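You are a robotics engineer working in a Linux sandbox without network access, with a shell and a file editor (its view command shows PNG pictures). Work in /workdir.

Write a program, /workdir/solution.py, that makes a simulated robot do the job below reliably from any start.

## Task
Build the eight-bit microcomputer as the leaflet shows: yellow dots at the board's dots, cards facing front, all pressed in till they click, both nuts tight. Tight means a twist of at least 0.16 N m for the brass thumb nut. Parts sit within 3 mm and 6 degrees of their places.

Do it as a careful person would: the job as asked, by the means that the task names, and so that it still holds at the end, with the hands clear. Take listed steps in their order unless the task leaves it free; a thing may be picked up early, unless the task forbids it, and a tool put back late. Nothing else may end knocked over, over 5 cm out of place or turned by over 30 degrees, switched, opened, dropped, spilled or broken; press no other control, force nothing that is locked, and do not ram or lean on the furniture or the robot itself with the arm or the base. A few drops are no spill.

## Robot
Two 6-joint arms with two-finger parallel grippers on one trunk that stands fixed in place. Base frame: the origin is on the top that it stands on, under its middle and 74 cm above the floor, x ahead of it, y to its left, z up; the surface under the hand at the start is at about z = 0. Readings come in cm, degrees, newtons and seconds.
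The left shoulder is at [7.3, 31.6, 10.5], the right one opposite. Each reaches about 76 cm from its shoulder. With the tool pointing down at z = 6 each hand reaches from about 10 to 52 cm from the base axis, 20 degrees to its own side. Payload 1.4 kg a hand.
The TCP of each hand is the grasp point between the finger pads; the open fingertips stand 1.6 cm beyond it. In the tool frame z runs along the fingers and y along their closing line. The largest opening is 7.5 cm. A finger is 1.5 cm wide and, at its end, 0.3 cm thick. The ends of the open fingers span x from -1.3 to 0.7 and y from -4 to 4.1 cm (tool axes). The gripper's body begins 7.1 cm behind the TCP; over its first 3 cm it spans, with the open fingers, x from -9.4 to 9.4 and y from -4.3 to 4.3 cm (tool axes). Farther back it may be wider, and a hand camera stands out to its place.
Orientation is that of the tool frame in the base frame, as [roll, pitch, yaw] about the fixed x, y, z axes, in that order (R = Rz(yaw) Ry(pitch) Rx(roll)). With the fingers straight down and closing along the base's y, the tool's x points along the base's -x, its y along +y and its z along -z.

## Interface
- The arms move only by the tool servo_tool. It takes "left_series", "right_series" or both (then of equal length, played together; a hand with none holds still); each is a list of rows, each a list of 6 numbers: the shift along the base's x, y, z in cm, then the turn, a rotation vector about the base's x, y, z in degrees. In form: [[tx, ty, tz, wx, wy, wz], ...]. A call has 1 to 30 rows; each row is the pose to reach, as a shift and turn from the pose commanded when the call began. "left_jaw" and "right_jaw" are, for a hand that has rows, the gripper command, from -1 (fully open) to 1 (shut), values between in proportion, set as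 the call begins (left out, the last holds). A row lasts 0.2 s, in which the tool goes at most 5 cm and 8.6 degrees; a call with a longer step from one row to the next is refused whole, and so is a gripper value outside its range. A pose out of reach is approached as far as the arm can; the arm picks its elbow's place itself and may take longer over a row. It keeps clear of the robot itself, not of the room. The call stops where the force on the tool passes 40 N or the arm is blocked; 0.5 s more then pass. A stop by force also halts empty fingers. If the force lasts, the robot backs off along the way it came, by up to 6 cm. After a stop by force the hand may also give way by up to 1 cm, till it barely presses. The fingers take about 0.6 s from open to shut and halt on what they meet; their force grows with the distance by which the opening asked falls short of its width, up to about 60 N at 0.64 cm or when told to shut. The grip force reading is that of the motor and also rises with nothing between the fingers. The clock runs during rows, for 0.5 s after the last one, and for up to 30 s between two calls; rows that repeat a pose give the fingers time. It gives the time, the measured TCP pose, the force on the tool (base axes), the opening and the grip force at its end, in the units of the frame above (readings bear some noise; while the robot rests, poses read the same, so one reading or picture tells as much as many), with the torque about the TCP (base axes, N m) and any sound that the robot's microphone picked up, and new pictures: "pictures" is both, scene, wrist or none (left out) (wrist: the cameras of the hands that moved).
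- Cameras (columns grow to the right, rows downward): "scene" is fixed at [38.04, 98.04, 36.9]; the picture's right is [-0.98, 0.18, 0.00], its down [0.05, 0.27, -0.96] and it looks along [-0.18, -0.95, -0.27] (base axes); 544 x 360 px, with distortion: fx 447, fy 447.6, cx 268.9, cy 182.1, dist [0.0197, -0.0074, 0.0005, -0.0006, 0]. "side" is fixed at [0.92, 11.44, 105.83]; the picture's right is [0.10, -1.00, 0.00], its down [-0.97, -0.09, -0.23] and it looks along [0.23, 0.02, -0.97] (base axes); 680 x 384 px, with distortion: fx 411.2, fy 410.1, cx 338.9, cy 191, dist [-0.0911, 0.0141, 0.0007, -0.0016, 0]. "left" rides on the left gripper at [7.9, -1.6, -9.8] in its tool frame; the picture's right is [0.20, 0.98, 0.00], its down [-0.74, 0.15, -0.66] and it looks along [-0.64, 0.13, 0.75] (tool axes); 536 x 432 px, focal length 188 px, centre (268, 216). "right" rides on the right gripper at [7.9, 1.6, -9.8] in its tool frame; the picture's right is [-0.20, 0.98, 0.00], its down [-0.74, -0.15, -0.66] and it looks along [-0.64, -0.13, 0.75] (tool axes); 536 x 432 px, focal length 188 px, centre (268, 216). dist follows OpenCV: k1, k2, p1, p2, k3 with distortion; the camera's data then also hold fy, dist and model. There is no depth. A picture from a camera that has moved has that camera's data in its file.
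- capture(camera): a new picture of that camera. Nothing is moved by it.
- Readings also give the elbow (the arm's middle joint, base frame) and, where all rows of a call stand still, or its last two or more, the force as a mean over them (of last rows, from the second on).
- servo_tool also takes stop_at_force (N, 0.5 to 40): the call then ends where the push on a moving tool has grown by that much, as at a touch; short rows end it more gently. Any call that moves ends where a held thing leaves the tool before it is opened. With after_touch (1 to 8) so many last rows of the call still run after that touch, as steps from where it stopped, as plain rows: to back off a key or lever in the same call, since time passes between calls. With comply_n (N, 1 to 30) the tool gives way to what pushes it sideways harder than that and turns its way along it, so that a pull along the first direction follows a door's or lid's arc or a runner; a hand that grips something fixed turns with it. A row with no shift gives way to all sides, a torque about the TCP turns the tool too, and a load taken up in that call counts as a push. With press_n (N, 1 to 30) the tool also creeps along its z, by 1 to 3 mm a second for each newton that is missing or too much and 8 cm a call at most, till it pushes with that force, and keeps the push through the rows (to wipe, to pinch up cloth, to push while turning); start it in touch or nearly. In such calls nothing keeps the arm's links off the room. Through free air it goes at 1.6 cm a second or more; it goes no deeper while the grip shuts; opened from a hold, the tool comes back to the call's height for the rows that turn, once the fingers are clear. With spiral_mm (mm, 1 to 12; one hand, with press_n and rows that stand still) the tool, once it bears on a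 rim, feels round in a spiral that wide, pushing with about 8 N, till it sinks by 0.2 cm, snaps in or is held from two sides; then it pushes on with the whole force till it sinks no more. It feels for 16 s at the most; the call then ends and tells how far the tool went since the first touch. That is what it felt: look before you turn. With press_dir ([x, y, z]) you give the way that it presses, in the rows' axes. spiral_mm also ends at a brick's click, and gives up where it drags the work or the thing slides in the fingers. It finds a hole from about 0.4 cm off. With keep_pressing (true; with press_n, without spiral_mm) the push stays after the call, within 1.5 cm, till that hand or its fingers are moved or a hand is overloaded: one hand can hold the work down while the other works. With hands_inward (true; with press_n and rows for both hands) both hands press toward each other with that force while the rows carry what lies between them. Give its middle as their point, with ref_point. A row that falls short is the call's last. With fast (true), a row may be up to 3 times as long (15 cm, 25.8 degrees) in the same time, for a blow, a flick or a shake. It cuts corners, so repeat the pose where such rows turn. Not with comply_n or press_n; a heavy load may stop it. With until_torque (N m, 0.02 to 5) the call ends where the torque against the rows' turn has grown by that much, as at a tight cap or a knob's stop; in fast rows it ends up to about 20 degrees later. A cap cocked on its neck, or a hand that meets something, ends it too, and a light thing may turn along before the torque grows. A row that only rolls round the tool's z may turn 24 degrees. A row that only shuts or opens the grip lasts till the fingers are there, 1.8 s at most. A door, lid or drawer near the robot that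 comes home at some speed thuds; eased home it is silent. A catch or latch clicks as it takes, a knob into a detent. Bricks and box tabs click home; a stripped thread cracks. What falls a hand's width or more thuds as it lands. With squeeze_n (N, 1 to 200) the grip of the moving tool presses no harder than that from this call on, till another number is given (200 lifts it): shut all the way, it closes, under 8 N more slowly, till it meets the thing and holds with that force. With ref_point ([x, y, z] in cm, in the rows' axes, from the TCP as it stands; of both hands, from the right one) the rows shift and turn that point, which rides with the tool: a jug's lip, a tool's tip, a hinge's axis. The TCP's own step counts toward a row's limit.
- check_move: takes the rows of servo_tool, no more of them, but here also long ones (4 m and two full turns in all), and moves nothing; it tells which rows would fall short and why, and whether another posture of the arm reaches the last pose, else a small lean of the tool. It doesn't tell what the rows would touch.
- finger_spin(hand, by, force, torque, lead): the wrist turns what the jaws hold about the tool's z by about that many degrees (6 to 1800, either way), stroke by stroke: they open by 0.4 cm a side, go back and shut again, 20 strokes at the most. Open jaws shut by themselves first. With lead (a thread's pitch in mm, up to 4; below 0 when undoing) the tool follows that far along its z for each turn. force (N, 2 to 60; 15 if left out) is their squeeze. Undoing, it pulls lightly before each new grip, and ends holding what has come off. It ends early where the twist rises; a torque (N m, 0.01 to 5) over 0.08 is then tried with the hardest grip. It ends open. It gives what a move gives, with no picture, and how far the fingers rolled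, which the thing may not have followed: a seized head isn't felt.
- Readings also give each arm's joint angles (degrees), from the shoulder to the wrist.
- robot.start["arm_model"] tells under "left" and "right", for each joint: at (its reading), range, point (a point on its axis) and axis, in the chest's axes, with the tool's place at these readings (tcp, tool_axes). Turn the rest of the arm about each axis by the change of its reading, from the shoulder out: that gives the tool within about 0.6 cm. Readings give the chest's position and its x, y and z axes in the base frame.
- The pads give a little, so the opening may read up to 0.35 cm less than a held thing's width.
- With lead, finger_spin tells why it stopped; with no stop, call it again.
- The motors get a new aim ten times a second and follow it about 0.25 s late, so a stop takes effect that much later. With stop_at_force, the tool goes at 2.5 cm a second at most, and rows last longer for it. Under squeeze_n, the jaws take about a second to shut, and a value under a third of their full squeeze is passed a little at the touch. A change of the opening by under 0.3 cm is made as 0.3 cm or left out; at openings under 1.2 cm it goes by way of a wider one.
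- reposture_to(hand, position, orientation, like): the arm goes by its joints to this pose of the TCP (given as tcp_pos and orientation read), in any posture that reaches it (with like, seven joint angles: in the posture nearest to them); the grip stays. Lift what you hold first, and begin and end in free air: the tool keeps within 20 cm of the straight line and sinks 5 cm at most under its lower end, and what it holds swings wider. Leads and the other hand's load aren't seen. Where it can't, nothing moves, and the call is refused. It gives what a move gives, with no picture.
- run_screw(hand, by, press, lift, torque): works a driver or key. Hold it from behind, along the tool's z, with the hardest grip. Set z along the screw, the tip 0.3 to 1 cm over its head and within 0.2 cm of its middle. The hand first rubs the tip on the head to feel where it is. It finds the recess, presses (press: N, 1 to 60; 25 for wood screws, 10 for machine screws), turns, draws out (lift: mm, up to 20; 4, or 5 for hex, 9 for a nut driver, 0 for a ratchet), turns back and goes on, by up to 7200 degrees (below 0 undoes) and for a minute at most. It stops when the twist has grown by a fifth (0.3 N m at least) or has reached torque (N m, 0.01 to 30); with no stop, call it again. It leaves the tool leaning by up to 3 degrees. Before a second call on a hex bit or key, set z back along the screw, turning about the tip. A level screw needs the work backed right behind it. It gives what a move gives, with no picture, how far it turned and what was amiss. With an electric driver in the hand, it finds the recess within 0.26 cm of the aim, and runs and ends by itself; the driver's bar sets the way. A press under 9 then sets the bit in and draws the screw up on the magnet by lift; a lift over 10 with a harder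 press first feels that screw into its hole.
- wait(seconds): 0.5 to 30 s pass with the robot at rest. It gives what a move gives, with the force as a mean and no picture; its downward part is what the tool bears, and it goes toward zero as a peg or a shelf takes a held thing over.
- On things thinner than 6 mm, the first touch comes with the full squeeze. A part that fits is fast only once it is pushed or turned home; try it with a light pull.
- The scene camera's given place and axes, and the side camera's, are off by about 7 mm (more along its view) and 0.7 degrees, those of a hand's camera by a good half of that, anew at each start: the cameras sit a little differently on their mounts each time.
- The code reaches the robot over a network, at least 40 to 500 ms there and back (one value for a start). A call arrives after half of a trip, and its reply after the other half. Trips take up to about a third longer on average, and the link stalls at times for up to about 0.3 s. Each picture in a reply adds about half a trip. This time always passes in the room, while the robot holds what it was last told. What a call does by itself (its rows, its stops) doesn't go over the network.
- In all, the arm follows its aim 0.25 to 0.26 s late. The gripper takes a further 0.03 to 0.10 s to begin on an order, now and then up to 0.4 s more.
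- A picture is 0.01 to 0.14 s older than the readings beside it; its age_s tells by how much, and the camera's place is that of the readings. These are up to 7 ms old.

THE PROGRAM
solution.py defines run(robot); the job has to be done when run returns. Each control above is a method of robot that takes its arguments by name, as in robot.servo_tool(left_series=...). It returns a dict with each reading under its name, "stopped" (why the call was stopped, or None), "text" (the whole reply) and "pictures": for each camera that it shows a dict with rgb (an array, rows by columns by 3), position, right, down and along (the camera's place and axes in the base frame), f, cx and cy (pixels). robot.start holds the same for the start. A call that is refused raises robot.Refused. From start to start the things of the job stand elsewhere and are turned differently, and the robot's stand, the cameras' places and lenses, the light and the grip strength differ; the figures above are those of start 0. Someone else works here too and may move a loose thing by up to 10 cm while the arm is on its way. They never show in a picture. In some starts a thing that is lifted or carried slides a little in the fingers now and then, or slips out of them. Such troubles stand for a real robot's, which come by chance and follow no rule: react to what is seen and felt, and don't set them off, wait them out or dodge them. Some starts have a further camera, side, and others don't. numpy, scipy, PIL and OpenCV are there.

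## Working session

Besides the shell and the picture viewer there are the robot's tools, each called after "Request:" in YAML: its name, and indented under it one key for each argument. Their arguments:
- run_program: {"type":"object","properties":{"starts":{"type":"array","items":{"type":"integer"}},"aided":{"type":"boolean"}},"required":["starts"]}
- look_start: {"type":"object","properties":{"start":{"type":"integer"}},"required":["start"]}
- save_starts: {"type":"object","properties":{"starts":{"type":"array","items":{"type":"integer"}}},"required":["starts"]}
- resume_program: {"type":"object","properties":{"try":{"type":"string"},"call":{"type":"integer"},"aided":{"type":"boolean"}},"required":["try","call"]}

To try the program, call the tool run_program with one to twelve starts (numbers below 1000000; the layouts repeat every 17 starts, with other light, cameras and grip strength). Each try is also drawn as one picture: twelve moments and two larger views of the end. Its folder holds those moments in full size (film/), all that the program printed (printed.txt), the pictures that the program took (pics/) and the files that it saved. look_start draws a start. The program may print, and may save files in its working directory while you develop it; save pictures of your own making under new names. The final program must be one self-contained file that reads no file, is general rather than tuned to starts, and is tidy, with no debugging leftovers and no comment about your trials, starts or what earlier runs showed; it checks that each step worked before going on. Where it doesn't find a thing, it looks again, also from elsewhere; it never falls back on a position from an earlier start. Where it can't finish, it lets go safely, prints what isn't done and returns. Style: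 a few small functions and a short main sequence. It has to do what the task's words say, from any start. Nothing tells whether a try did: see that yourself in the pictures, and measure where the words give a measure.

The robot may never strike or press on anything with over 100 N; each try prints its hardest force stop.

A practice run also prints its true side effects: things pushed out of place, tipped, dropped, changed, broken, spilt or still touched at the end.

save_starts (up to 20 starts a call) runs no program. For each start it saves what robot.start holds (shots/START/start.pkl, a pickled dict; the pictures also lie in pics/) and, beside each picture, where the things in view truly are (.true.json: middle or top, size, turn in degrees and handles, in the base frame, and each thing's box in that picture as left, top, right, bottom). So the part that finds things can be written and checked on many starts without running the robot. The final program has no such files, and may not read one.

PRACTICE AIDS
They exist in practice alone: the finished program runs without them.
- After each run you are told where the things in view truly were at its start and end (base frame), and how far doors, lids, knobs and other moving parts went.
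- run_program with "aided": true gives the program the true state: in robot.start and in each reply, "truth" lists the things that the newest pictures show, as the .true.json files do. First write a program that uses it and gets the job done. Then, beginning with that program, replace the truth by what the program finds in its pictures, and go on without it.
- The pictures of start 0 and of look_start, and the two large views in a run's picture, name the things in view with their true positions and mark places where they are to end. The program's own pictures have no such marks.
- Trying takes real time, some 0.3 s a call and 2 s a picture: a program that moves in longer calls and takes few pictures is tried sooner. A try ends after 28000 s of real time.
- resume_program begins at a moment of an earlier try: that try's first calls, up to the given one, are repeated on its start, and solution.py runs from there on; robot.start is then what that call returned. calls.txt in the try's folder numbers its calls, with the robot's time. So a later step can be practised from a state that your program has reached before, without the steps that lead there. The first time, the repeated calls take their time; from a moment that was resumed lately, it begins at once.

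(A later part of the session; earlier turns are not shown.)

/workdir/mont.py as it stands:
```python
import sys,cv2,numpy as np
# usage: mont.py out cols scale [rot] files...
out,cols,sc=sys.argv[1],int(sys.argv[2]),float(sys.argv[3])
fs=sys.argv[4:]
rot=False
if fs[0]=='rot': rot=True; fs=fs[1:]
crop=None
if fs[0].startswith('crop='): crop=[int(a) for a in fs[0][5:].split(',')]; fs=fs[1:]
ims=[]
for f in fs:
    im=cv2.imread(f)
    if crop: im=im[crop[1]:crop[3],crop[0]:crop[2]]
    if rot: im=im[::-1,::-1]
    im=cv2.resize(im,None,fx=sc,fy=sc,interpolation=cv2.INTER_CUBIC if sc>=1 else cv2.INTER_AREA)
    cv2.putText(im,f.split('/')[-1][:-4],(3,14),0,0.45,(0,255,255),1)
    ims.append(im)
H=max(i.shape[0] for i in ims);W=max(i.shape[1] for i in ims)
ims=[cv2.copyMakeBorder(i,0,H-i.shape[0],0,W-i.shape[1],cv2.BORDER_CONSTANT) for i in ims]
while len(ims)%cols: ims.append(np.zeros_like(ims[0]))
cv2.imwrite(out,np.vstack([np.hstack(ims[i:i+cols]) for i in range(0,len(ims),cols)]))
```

Request:
run_program:
  starts: [17,19,20,22,23,24,25,26,29,30]
  aided: true

```text
start 17: the program ran to its end; ended at 82 s after 34 calls; force stops 0; side effects: none; picture: runs/023_start17/film.png
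truly, at the start (base frame, cm): green main board middle [38.1, 14.7, 4.9], turned -89.0 degrees; hold-down bar middle [38.1, 32.6, 0.5], turned -96.0 degrees; white processor chip middle [29.2, -10.0, 0.8], turned -89.0 degrees; black memory chip middle [19.8, -17.1, 0.8], turned -89.0 degrees; black memory chip middle [24.4, -9.8, 0.8], turned -89.0 degrees; grey window chip middle [14.8, -10.0, 0.8], turned -89.0 degrees; purple timer chip middle [24.6, -17.0, 0.8], turned -89.0 degrees; silver clock module middle [29.4, -17.4, 0.9], turned -89.0 degrees; blue relay middle [15.0, -17.2, 1.3], turned -89.0 degrees; red circuit card middle [30.4, 45.1, 3.9], turned -75.0 degrees; yellow circuit card middle [22.3, 42.9, 3.9], turned -75.0 degrees; blue circuit card middle [38.5, 47.3, 3.9], turned -75.0 degrees; white circuit card middle [34.5, 46.2, 3.9], turned -75.0 degrees; black circuit card middle [26.4, 44.0, 3.9], turned -75.0 degrees; brass thumb nut middle [34.2, -16.5, 1.1], turned -89.0 degrees; brass thumb nut middle [34.0, -9.3, 1.1], turned -89.0 degrees
truly, at the end (base frame, cm): green main board middle [38.1, 14.7, 4.9], turned -89.0 degrees; hold-down bar middle [38.1, 32.6, 0.5], turned -96.0 degrees; white processor chip middle [29.2, -10.0, 0.8], turned -89.0 degrees; black memory chip middle [19.8, -17.1, 0.8], turned -89.0 degrees; black memory chip middle [24.4, -9.8, 0.8], turned -89.0 degrees; grey window chip middle [14.8, -10.0, 0.8], turned -89.0 degrees; purple timer chip middle [24.6, -17.0, 0.8], turned -89.0 degrees; silver clock module middle [29.4, -17.4, 0.9], turned -89.0 degrees; blue relay middle [15.0, -17.2, 1.3], turned -89.0 degrees; red circuit card middle [30.4, 45.1, 3.9], turned -75.0 degrees; yellow circuit card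 middle [22.3, 42.9, 3.9], turned -75.0 degrees; blue circuit card middle [38.5, 47.3, 3.9], turned -75.0 degrees; white circuit card middle [34.5, 46.2, 3.9], turned -75.0 degrees; black circuit card middle [26.4, 44.0, 3.9], turned -75.0 degrees; brass thumb nut middle [34.2, -16.5, 1.1], turned -89.0 degrees; brass thumb nut middle [34.0, -9.3, 1.1], turned -89.0 degrees

start 19: the program ran to its end; ended at 83 s after 34 calls; force stops 0; side effects: none; picture: runs/023_start19/film.png
truly, at the start (base frame, cm): green main board middle [34.6, 16.1, 4.9], turned -90.0 degrees; hold-down bar middle [16.8, 19.6, 0.5], turned -174.0 degrees; white processor chip middle [33.1, -9.3, 0.8], turned -93.0 degrees; black memory chip middle [23.2, -15.7, 0.8], turned -93.0 degrees; black memory chip middle [28.3, -8.7, 0.8], turned -93.0 degrees; grey window chip middle [18.7, -8.3, 0.8], turned -93.0 degrees; purple timer chip middle [28.0, -15.9, 0.8], turned -93.0 degrees; silver clock module middle [32.8, -16.7, 0.9], turned -93.0 degrees; blue relay middle [18.4, -15.5, 1.3], turned -93.0 degrees; red circuit card middle [32.6, 40.0, 3.9], turned -86.0 degrees; yellow circuit card middle [24.2, 39.4, 3.9], turned -86.0 degrees; blue circuit card middle [40.9, 40.7, 3.9], turned -86.0 degrees; white circuit card middle [36.7, 40.3, 3.9], turned -86.0 degrees; black circuit card middle [28.4, 39.7, 3.9], turned -86.0 degrees; brass thumb nut middle [37.6, -16.1, 1.1], turned -93.0 degrees; brass thumb nut middle [37.9, -8.9, 1.1], turned -93.0 degrees
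truly, at the end (base frame, cm): green main board middle [34.6, 16.1, 4.9], turned -90.0 degrees; hold-down bar middle [16.8, 19.6, 0.5], turned -174.0 degrees; white processor chip middle [33.1, -9.3, 0.8], turned -93.0 degrees; black memory chip middle [23.2, -15.7, 0.8], turned -93.0 degrees; black memory chip middle [28.3, -8.7, 0.8], turned -93.0 degrees; grey window chip middle [18.7, -8.3, 0.8], turned -93.0 degrees; purple timer chip middle [28.0, -15.9, 0.8], turned -93.0 degrees; silver clock module middle [32.8, -16.7, 0.9], turned -93.0 degrees; blue relay middle [18.4, -15.5, 1.3], turned -93.0 degrees; red circuit card middle [32.6, 40.0, 3.9], turned -86.0 degrees; yellow circuit card middle [24.2, 39.4, 3.9], turned -86.0 degrees; blue circuit card middle [40.9, 40.7, 3.9], turned -86.0 degrees; white circuit card middle [36.7, 40.3, 3.9], turned -86.0 degrees; black circuit card middle [28.4, 39.7, 3.9], turned -86.0 degrees; brass thumb nut middle [37.6, -16.1, 1.1], turned -93.0 degrees; brass thumb nut middle [37.9, -8.9, 1.1], turned -93.0 degrees

start 20: the program ran to its end; ended at 70 s after 34 calls; force stops 0; side effects: none; picture: runs/023_start20/film.png
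truly, at the start (base frame, cm): green main board middle [35.2, 3.7, 4.9], turned -10.0 degrees; hold-down bar middle [28.9, 24.8, 0.5], turned -94.0 degrees; white processor chip middle [40.5, -17.7, 0.8], turned -95.0 degrees; black memory chip middle [30.3, -23.6, 0.8], turned -95.0 degrees; black memory chip middle [35.7, -16.8, 0.8], turned -95.0 degrees; grey window chip middle [26.2, -16.0, 0.8], turned -95.0 degrees; purple timer chip middle [35.1, -24.0, 0.8], turned -95.0 degrees; silver clock module middle [39.8, -25.0, 0.9], turned -95.0 degrees; blue relay middle [25.5, -23.2, 1.3], turned -95.0 degrees; red circuit card middle [27.0, 36.4, 3.9], turned -82.0 degrees; yellow circuit card middle [18.7, 35.2, 3.9], turned -82.0 degrees; blue circuit card middle [35.3, 37.5, 3.9], turned -82.0 degrees; white circuit card middle [31.2, 36.9, 3.9], turned -82.0 degrees; black circuit card middle [22.8, 35.8, 3.9], turned -82.0 degrees; brass thumb nut middle [44.7, -24.7, 1.1], turned -95.0 degrees; brass thumb nut middle [45.3, -17.5, 1.1], turned -95.0 degrees
truly, at the end (base frame, cm): green main board middle [35.2, 3.7, 4.9], turned -10.0 degrees; hold-down bar middle [28.9, 24.8, 0.5], turned -94.0 degrees; white processor chip middle [40.5, -17.7, 0.8], turned -95.0 degrees; black memory chip middle [30.3, -23.6, 0.8], turned -95.0 degrees; black memory chip middle [35.7, -16.8, 0.8], turned -95.0 degrees; grey window chip middle [26.2, -16.0, 0.8], turned -95.0 degrees; purple timer chip middle [35.1, -24.0, 0.8], turned -95.0 degrees; silver clock module middle [39.8, -25.0, 0.9], turned -95.0 degrees; blue relay middle [25.5, -23.2, 1.3], turned -95.0 degrees; red circuit card middle [27.0, 36.4, 3.9], turned -82.0 degrees; yellow circuit card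 middle [18.7, 35.2, 3.9], turned -82.0 degrees; blue circuit card middle [35.3, 37.5, 3.9], turned -82.0 degrees; white circuit card middle [31.2, 36.9, 3.9], turned -82.0 degrees; black circuit card middle [22.8, 35.8, 3.9], turned -82.0 degrees; brass thumb nut middle [44.7, -24.7, 1.1], turned -95.0 degrees; brass thumb nut middle [45.3, -17.5, 1.1], turned -95.0 degrees

start 22: the program ran to its end; ended at 82 s after 34 calls; force stops 0; side effects: none; picture: runs/023_start22/film.png
truly, at the start (base frame, cm): green main board middle [23.0, 14.2, 4.9], turned -88.0 degrees; hold-down bar middle [29.8, 30.4, 0.5], turned -88.0 degrees; white processor chip middle [34.0, -7.5, 0.8], turned -90.0 degrees; black memory chip middle [24.5, -14.4, 0.8], turned -90.0 degrees; black memory chip middle [29.2, -7.2, 0.8], turned -90.0 degrees; grey window chip middle [19.6, -7.2, 0.8], turned -90.0 degrees; purple timer chip middle [29.3, -14.4, 0.8], turned -90.0 degrees; silver clock module middle [34.1, -14.9, 0.9], turned -90.0 degrees; blue relay middle [19.7, -14.4, 1.3], turned -90.0 degrees; red circuit card middle [28.0, 43.1, 3.9], turned -108.0 degrees; yellow circuit card middle [20.0, 45.8, 3.9], turned -108.0 degrees; blue circuit card middle [36.0, 40.5, 3.9], turned -108.0 degrees; white circuit card middle [32.0, 41.8, 3.9], turned -108.0 degrees; black circuit card middle [24.0, 44.4, 3.9], turned -108.0 degrees; brass thumb nut middle [38.9, -14.1, 1.1], turned -90.0 degrees; brass thumb nut middle [38.8, -6.9, 1.1], turned -90.0 degrees
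truly, at the end (base frame, cm): green main board middle [23.0, 14.2, 4.9], turned -88.0 degrees; hold-down bar middle [29.8, 30.4, 0.5], turned -88.0 degrees; white processor chip middle [34.0, -7.5, 0.8], turned -90.0 degrees; black memory chip middle [24.5, -14.4, 0.8], turned -90.0 degrees; black memory chip middle [29.2, -7.2, 0.8], turned -90.0 degrees; grey window chip middle [19.6, -7.2, 0.8], turned -90.0 degrees; purple timer chip middle [29.3, -14.4, 0.8], turned -90.0 degrees; silver clock module middle [34.1, -14.9, 0.9], turned -90.0 degrees; blue relay middle [19.7, -14.4, 1.3], turned -90.0 degrees; red circuit card middle [28.0, 43.1, 3.9], turned -108.0 degrees; yellow circuit card middle [20.0, 45.8, 3.9], turned -108.0 degrees; blue circuit card middle [36.0, 40.5, 3.9], turned -108.0 degrees; white circuit card middle [32.0, 41.8, 3.9], turned -108.0 degrees; black circuit card middle [24.0, 44.4, 3.9], turned -108.0 degrees; brass thumb nut middle [38.9, -14.1, 1.1], turned -90.0 degrees; brass thumb nut middle [38.8, -6.9, 1.1], turned -90.0 degrees

start 23: the program ran to its end; ended at 83 s after 34 calls; force stops 0; side effects: none; picture: runs/023_start23/film.png
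truly, at the start (base frame, cm): green main board middle [25.3, 15.7, 4.9], turned 180.0 degrees; hold-down bar middle [28.9, 53.0, 0.5], turned -81.0 degrees; white processor chip middle [32.7, -6.7, 0.8], turned -77.0 degrees; black memory chip middle [24.9, -15.5, 0.8], turned -77.0 degrees; black memory chip middle [27.9, -7.4, 0.8], turned -77.0 degrees; grey window chip middle [18.6, -9.5, 0.8], turned -77.0 degrees; purple timer chip middle [29.5, -14.4, 0.8], turned -77.0 degrees; silver clock module middle [34.3, -13.9, 0.9], turned -77.0 degrees; blue relay middle [20.2, -16.5, 1.3], turned -77.0 degrees; red circuit card middle [35.3, 39.0, 3.9], turned -110.0 degrees; yellow circuit card middle [27.4, 41.9, 3.9], turned -110.0 degrees; blue circuit card middle [43.2, 36.1, 3.9], turned -110.0 degrees; white circuit card middle [39.3, 37.5, 3.9], turned -110.0 degrees; black circuit card middle [31.4, 40.4, 3.9], turned -110.0 degrees; brass thumb nut middle [38.9, -12.1, 1.1], turned -77.0 degrees; brass thumb nut middle [37.3, -5.1, 1.1], turned -77.0 degrees
truly, at the end (base frame, cm): green main board middle [25.3, 15.7, 4.9], turned 180.0 degrees; hold-down bar middle [28.9, 53.0, 0.5], turned -81.0 degrees; white processor chip middle [32.7, -6.7, 0.8], turned -77.0 degrees; black memory chip middle [24.9, -15.5, 0.8], turned -77.0 degrees; black memory chip middle [27.9, -7.4, 0.8], turned -77.0 degrees; grey window chip middle [18.6, -9.5, 0.8], turned -77.0 degrees; purple timer chip middle [29.5, -14.4, 0.8], turned -77.0 degrees; silver clock module middle [34.3, -13.9, 0.9], turned -77.0 degrees; blue relay middle [20.2, -16.5, 1.3], turned -77.0 degrees; red circuit card middle [35.3, 39.0, 3.9], turned -110.0 degrees; yellow circuit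 card middle [27.4, 41.9, 3.9], turned -110.0 degrees; blue circuit card middle [43.2, 36.1, 3.9], turned -110.0 degrees; white circuit card middle [39.3, 37.5, 3.9], turned -110.0 degrees; black circuit card middle [31.4, 40.4, 3.9], turned -110.0 degrees; brass thumb nut middle [38.9, -12.1, 1.1], turned -77.0 degrees; brass thumb nut middle [37.3, -5.1, 1.1], turned -77.0 degrees

start 24: the program ran to its end; ended at 74 s after 34 calls; force stops 0; side effects: none; picture: runs/023_start24/film.png
truly, at the start (base frame, cm): green main board middle [31.0, 21.5, 4.9], turned 14.0 degrees; hold-down bar middle [38.1, 38.9, 0.5], turned -76.0 degrees; white processor chip middle [29.0, -0.2, 0.8], turned -89.0 degrees; black memory chip middle [19.6, -7.3, 0.8], turned -89.0 degrees; black memory chip middle [24.2, 0.0, 0.8], turned -89.0 degrees; grey window chip middle [14.6, -0.2, 0.8], turned -89.0 degrees; purple timer chip middle [24.4, -7.1, 0.8], turned -89.0 degrees; blue relay middle [14.8, -7.4, 1.3], turned -89.0 degrees; red circuit card middle [19.8, 54.3, 3.9], turned -78.0 degrees; yellow circuit card middle [11.6, 52.6, 3.9], turned -78.0 degrees; blue circuit card middle [28.1, 56.0, 3.9], turned -78.0 degrees; white circuit card middle [24.0, 55.2, 3.9], turned -78.0 degrees; black circuit card middle [15.7, 53.4, 3.9], turned -78.0 degrees; brass thumb nut middle [33.9, -6.7, 1.1], turned -89.0 degrees; brass thumb nut middle [33.8, 0.5, 1.1], turned -89.0 degrees; black banana plug middle [43.0, -25.5, 2.4], turned 180.0 degrees
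truly, at the end (base frame, cm): green main board middle [31.0, 21.5, 4.9], turned 14.0 degrees; hold-down bar middle [38.1, 38.9, 0.5], turned -76.0 degrees; white processor chip middle [29.0, -0.2, 0.8], turned -89.0 degrees; black memory chip middle [19.6, -7.3, 0.8], turned -89.0 degrees; black memory chip middle [24.2, 0.0, 0.8], turned -89.0 degrees; grey window chip middle [14.6, -0.2, 0.8], turned -89.0 degrees; purple timer chip middle [24.4, -7.1, 0.8], turned -89.0 degrees; silver clock module middle [29.2, -7.6, 0.9], turned -89.0 degrees; blue relay middle [14.8, -7.4, 1.3], turned -89.0 degrees; red circuit card middle [19.8, 54.3, 3.9], turned -78.0 degrees; yellow circuit card middle [11.6, 52.6, 3.9], turned -78.0 degrees; blue circuit card middle [28.1, 56.0, 3.9], turned -78.0 degrees; white circuit card middle [24.0, 55.2, 3.9], turned -78.0 degrees; black circuit card middle [15.7, 53.4, 3.9], turned -78.0 degrees; brass thumb nut middle [33.9, -6.7, 1.1], turned -89.0 degrees; brass thumb nut middle [33.8, 0.5, 1.1], turned -89.0 degrees

start 25: the program ran to its end; ended at 78 s after 34 calls; force stops 0; side effects: none; picture: runs/023_start25/film.png
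truly, at the start (base frame, cm): green main board middle [29.2, 12.5, 4.9], turned -90.0 degrees; hold-down bar middle [47.0, 33.0, 0.5], turned 0.0 degrees; white processor chip middle [37.8, -14.9, 0.8], turned -90.0 degrees; black memory chip middle [28.1, -21.7, 0.8], turned -90.0 degrees; black memory chip middle [33.0, -14.5, 0.8], turned -90.0 degrees; grey window chip middle [23.4, -14.4, 0.8], turned -90.0 degrees; purple timer chip middle [32.9, -21.7, 0.8], turned -90.0 degrees; silver clock module middle [37.7, -22.3, 0.9], turned -90.0 degrees; blue relay middle [23.3, -21.6, 1.3], turned -90.0 degrees; red circuit card middle [30.9, 38.3, 3.9], turned -61.0 degrees; yellow circuit card middle [23.6, 34.2, 3.9], turned -61.0 degrees; blue circuit card middle [38.3, 42.3, 3.9], turned -61.0 degrees; white circuit card middle [34.6, 40.3, 3.9], turned -61.0 degrees; black circuit card middle [27.2, 36.2, 3.9], turned -61.0 degrees; brass thumb nut middle [42.5, -21.5, 1.1], turned -90.0 degrees; brass thumb nut middle [42.6, -14.3, 1.1], turned -90.0 degrees
truly, at the end (base frame, cm): green main board middle [29.2, 12.5, 4.9], turned -90.0 degrees; hold-down bar middle [47.0, 33.0, 0.5], turned 0.0 degrees; white processor chip middle [37.8, -14.9, 0.8], turned -90.0 degrees; black memory chip middle [28.1, -21.7, 0.8], turned -90.0 degrees; black memory chip middle [33.0, -14.5, 0.8], turned -90.0 degrees; grey window chip middle [23.4, -14.4, 0.8], turned -90.0 degrees; purple timer chip middle [32.9, -21.7, 0.8], turned -90.0 degrees; silver clock module middle [37.7, -22.3, 0.9], turned -90.0 degrees; blue relay middle [23.3, -21.6, 1.3], turned -90.0 degrees; red circuit card middle [30.9, 38.3, 3.9], turned -61.0 degrees; yellow circuit card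 middle [23.6, 34.2, 3.9], turned -61.0 degrees; blue circuit card middle [38.3, 42.3, 3.9], turned -61.0 degrees; white circuit card middle [34.6, 40.3, 3.9], turned -61.0 degrees; black circuit card middle [27.2, 36.2, 3.9], turned -61.0 degrees; brass thumb nut middle [42.5, -21.5, 1.1], turned -90.0 degrees; brass thumb nut middle [42.6, -14.3, 1.1], turned -90.0 degrees

start 26: the program ran to its end; ended at 71 s after 33 calls; force stops 0; side effects: none; picture: runs/023_start26/film.png
truly, at the start (base frame, cm): green main board middle [32.3, -4.1, 4.9], turned -89.0 degrees; hold-down bar middle [13.2, 6.5, 0.5], turned -19.0 degrees; white processor chip middle [37.5, -28.9, 0.8], turned -83.0 degrees; black memory chip middle [28.7, -36.8, 0.8], turned -83.0 degrees; black memory chip middle [32.6, -29.1, 0.8], turned -83.0 degrees; grey window chip middle [23.1, -30.2, 0.8], turned -83.0 degrees; purple timer chip middle [33.5, -36.2, 0.8], turned -83.0 degrees; silver clock module middle [38.3, -36.2, 0.9], turned -83.0 degrees; blue relay middle [24.0, -37.3, 1.3], turned -83.0 degrees; red circuit card middle [33.1, 23.9, 3.9], turned -74.0 degrees; yellow circuit card middle [25.0, 21.6, 3.9], turned -74.0 degrees; blue circuit card middle [41.2, 26.2, 3.9], turned -74.0 degrees; white circuit card middle [37.1, 25.1, 3.9], turned -74.0 degrees; black circuit card middle [29.0, 22.8, 3.9], turned -74.0 degrees; brass thumb nut middle [43.0, -34.9, 1.1], turned -83.0 degrees; brass thumb nut middle [42.2, -27.7, 1.1], turned -83.0 degrees
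truly, at the end (base frame, cm): green main board middle [32.3, -4.1, 4.9], turned -89.0 degrees; hold-down bar middle [13.2, 6.5, 0.5], turned -19.0 degrees; white processor chip middle [37.5, -28.9, 0.8], turned -83.0 degrees; black memory chip middle [28.7, -36.8, 0.8], turned -83.0 degrees; black memory chip middle [32.6, -29.1, 0.8], turned -83.0 degrees; grey window chip middle [23.1, -30.2, 0.8], turned -83.0 degrees; purple timer chip middle [33.5, -36.2, 0.8], turned -83.0 degrees; silver clock module middle [38.3, -36.2, 0.9], turned -83.0 degrees; blue relay middle [24.0, -37.3, 1.3], turned -83.0 degrees; red circuit card middle [33.1, 23.9, 3.9], turned -74.0 degrees; yellow circuit card middle [25.0, 21.6, 3.9], turned -74.0 degrees; blue circuit card middle [41.2, 26.2, 3.9], turned -74.0 degrees; white circuit card middle [37.1, 25.1, 3.9], turned -74.0 degrees; black circuit card middle [29.0, 22.8, 3.9], turned -74.0 degrees; brass thumb nut middle [43.0, -34.9, 1.1], turned -83.0 degrees; brass thumb nut middle [42.2, -27.7, 1.1], turned -83.0 degrees

start 29: the program ran to its end; ended at 80 s after 33 calls; force stops 0; side effects: none; picture: runs/023_start29/film.png
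truly, at the start (base frame, cm): green main board middle [37.3, -5.2, 4.9], turned -79.0 degrees; hold-down bar middle [15.6, 21.1, 0.5], turned -177.0 degrees; white processor chip middle [33.8, -30.8, 0.8], turned -93.0 degrees; black memory chip middle [23.9, -37.1, 0.8], turned -93.0 degrees; black memory chip middle [29.0, -30.2, 0.8], turned -93.0 degrees; grey window chip middle [19.4, -29.7, 0.8], turned -93.0 degrees; purple timer chip middle [28.7, -37.3, 0.8], turned -93.0 degrees; silver clock module middle [33.4, -38.2, 0.9], turned -93.0 degrees; blue relay middle [19.1, -36.9, 1.3], turned -93.0 degrees; red circuit card middle [41.9, 25.0, 3.9], turned -75.0 degrees; yellow circuit card middle [33.8, 22.8, 3.9], turned -75.0 degrees; blue circuit card middle [50.0, 27.1, 3.9], turned -75.0 degrees; white circuit card middle [45.9, 26.0, 3.9], turned -75.0 degrees; black circuit card middle [37.8, 23.9, 3.9], turned -75.0 degrees; brass thumb nut middle [38.3, -37.6, 1.1], turned -93.0 degrees; brass thumb nut middle [38.6, -30.4, 1.1], turned -93.0 degrees
truly, at the end (base frame, cm): green main board middle [37.3, -5.2, 4.9], turned -79.0 degrees; hold-down bar middle [15.6, 21.1, 0.5], turned -177.0 degrees; white processor chip middle [33.8, -30.8, 0.8], turned -93.0 degrees; black memory chip middle [23.9, -37.1, 0.8], turned -93.0 degrees; black memory chip middle [29.0, -30.2, 0.8], turned -93.0 degrees; grey window chip middle [19.4, -29.7, 0.8], turned -93.0 degrees; purple timer chip middle [28.7, -37.3, 0.8], turned -93.0 degrees; silver clock module middle [33.4, -38.2, 0.9], turned -93.0 degrees; blue relay middle [19.1, -36.9, 1.3], turned -93.0 degrees; red circuit card middle [41.9, 25.0, 3.9], turned -75.0 degrees; yellow circuit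 card middle [33.8, 22.8, 3.9], turned -75.0 degrees; blue circuit card middle [50.0, 27.1, 3.9], turned -75.0 degrees; white circuit card middle [45.9, 26.0, 3.9], turned -75.0 degrees; black circuit card middle [37.8, 23.9, 3.9], turned -75.0 degrees; brass thumb nut middle [38.3, -37.6, 1.1], turned -93.0 degrees; brass thumb nut middle [38.6, -30.4, 1.1], turned -93.0 degrees

start 30: the program ran to its end; ended at 77 s after 33 calls; force stops 0; side effects: none; picture: runs/023_start30/film.png
truly, at the start (base frame, cm): green main board middle [36.4, -6.9, 4.9], turned -88.0 degrees; hold-down bar middle [14.3, 10.1, 0.5], turned -73.0 degrees; white processor chip middle [36.4, -30.1, 0.8], turned -92.0 degrees; black memory chip middle [26.6, -36.5, 0.8], turned -92.0 degrees; black memory chip middle [31.7, -29.5, 0.8], turned -92.0 degrees; grey window chip middle [22.1, -29.2, 0.8], turned -92.0 degrees; purple timer chip middle [31.4, -36.7, 0.8], turned -92.0 degrees; silver clock module middle [36.1, -37.5, 0.9], turned -92.0 degrees; blue relay middle [21.8, -36.4, 1.3], turned -92.0 degrees; red circuit card middle [41.1, 26.3, 3.9], turned -73.0 degrees; yellow circuit card middle [33.1, 23.7, 3.9], turned -73.0 degrees; blue circuit card middle [49.1, 28.8, 3.9], turned -73.0 degrees; white circuit card middle [45.1, 27.5, 3.9], turned -73.0 degrees; black circuit card middle [37.1, 25.0, 3.9], turned -73.0 degrees; brass thumb nut middle [41.0, -36.9, 1.1], turned -92.0 degrees; brass thumb nut middle [41.3, -29.7, 1.1], turned -92.0 degrees
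truly, at the end (base frame, cm): green main board middle [36.4, -6.9, 4.9], turned -88.0 degrees; hold-down bar middle [14.3, 10.1, 0.5], turned -73.0 degrees; white processor chip middle [36.4, -30.1, 0.8], turned -92.0 degrees; black memory chip middle [26.6, -36.5, 0.8], turned -92.0 degrees; black memory chip middle [31.7, -29.5, 0.8], turned -92.0 degrees; grey window chip middle [22.1, -29.2, 0.8], turned -92.0 degrees; purple timer chip middle [31.4, -36.7, 0.8], turned -92.0 degrees; silver clock module middle [36.1, -37.5, 0.9], turned -92.0 degrees; blue relay middle [21.8, -36.4, 1.3], turned -92.0 degrees; red circuit card middle [41.1, 26.3, 3.9], turned -73.0 degrees; yellow circuit card middle [33.1, 23.7, 3.9], turned -73.0 degrees; blue circuit card middle [49.1, 28.8, 3.9], turned -73.0 degrees; white circuit card middle [45.1, 27.5, 3.9], turned -73.0 degrees; black circuit card middle [37.1, 25.0, 3.9], turned -73.0 degrees; brass thumb nut middle [41.0, -36.9, 1.1], turned -92.0 degrees; brass thumb nut middle [41.3, -29.7, 1.1], turned -92.0 degrees
```

```bash
cd /workdir; F=""; for s in 17 20 22 23 24 26; do F="$F $(ls runs/023_start$s/pics/*.png | grep -v /000_ | tail -4 | sed -n '1p;3p;4p')"; done; python mont.py v/m.png 3 1 rot crop=0,0,536,262 $F; grep -h mount runs/023*/log.txt | cut -c5-60
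```

```text
 mount left 0.32 [ 0.58 -0.06 -0.5  -0.   -0.    0.  ]
 mount right 0.38 [-0.57 -0.25  0.71 -0.    0.    0.  ]
 mount left 0.35 [-0.8   0.03  0.68 -0.    0.    0.  ]
 mount right 0.36 [-0.04 -0.33  0.41  0.   -0.   -0.  ]
 mount left 0.40 [-0.02 -0.47  0.1   0.    0.   -0.  ]
 mount right 0.39 [ 0.42 -0.12 -0.56 -0.   -0.    0.  ]
 mount left 0.35 [ 0.08 -0.1   0.56 -0.    0.    0.  ]
 mount right 0.35 [ 0.28 -0.26  0.15  0.    0.   -0.  ]
 mount left 0.40 [ 0.09  0.22  0.12 -0.   -0.    0.  ]
 mount right 0.38 [ 0.38  0.72 -0.59 -0.   -0.    0.  ]
 mount left 0.37 [ 0.54 -0.03 -0.   -0.   -0.    0.  ]
 mount right 0.39 [ 0.29  0.06  0.2  -0.   -0.   -0.  ]
 mount left 0.36 [-0.04  0.17  0.13 -0.    0.    0.  ]
 mount right 0.39 [-0.15 -0.49  0.54  0.    0.   -0.  ]
 mount left 0.38 [ 0.27 -0.27 -0.15 -0.   -0.    0.  ]
 mount right 0.39 [ 0.16  0.04 -0.49 -0.   -0.    0.  ]
 mount left 0.39 [-0.1  -0.13 -0.43  0.   -0.   -0.  ]
 mount right 0.38 [-0.07 -0.2  -0.04 -0.   -0.    0.  ]
 mount left 0.36 [-0.69 -0.28  0.49 -0.    0.    0.  ]
 mount right 0.36 [ 0.55  0.46 -0.69 -0.   -0.    0.  ]
```

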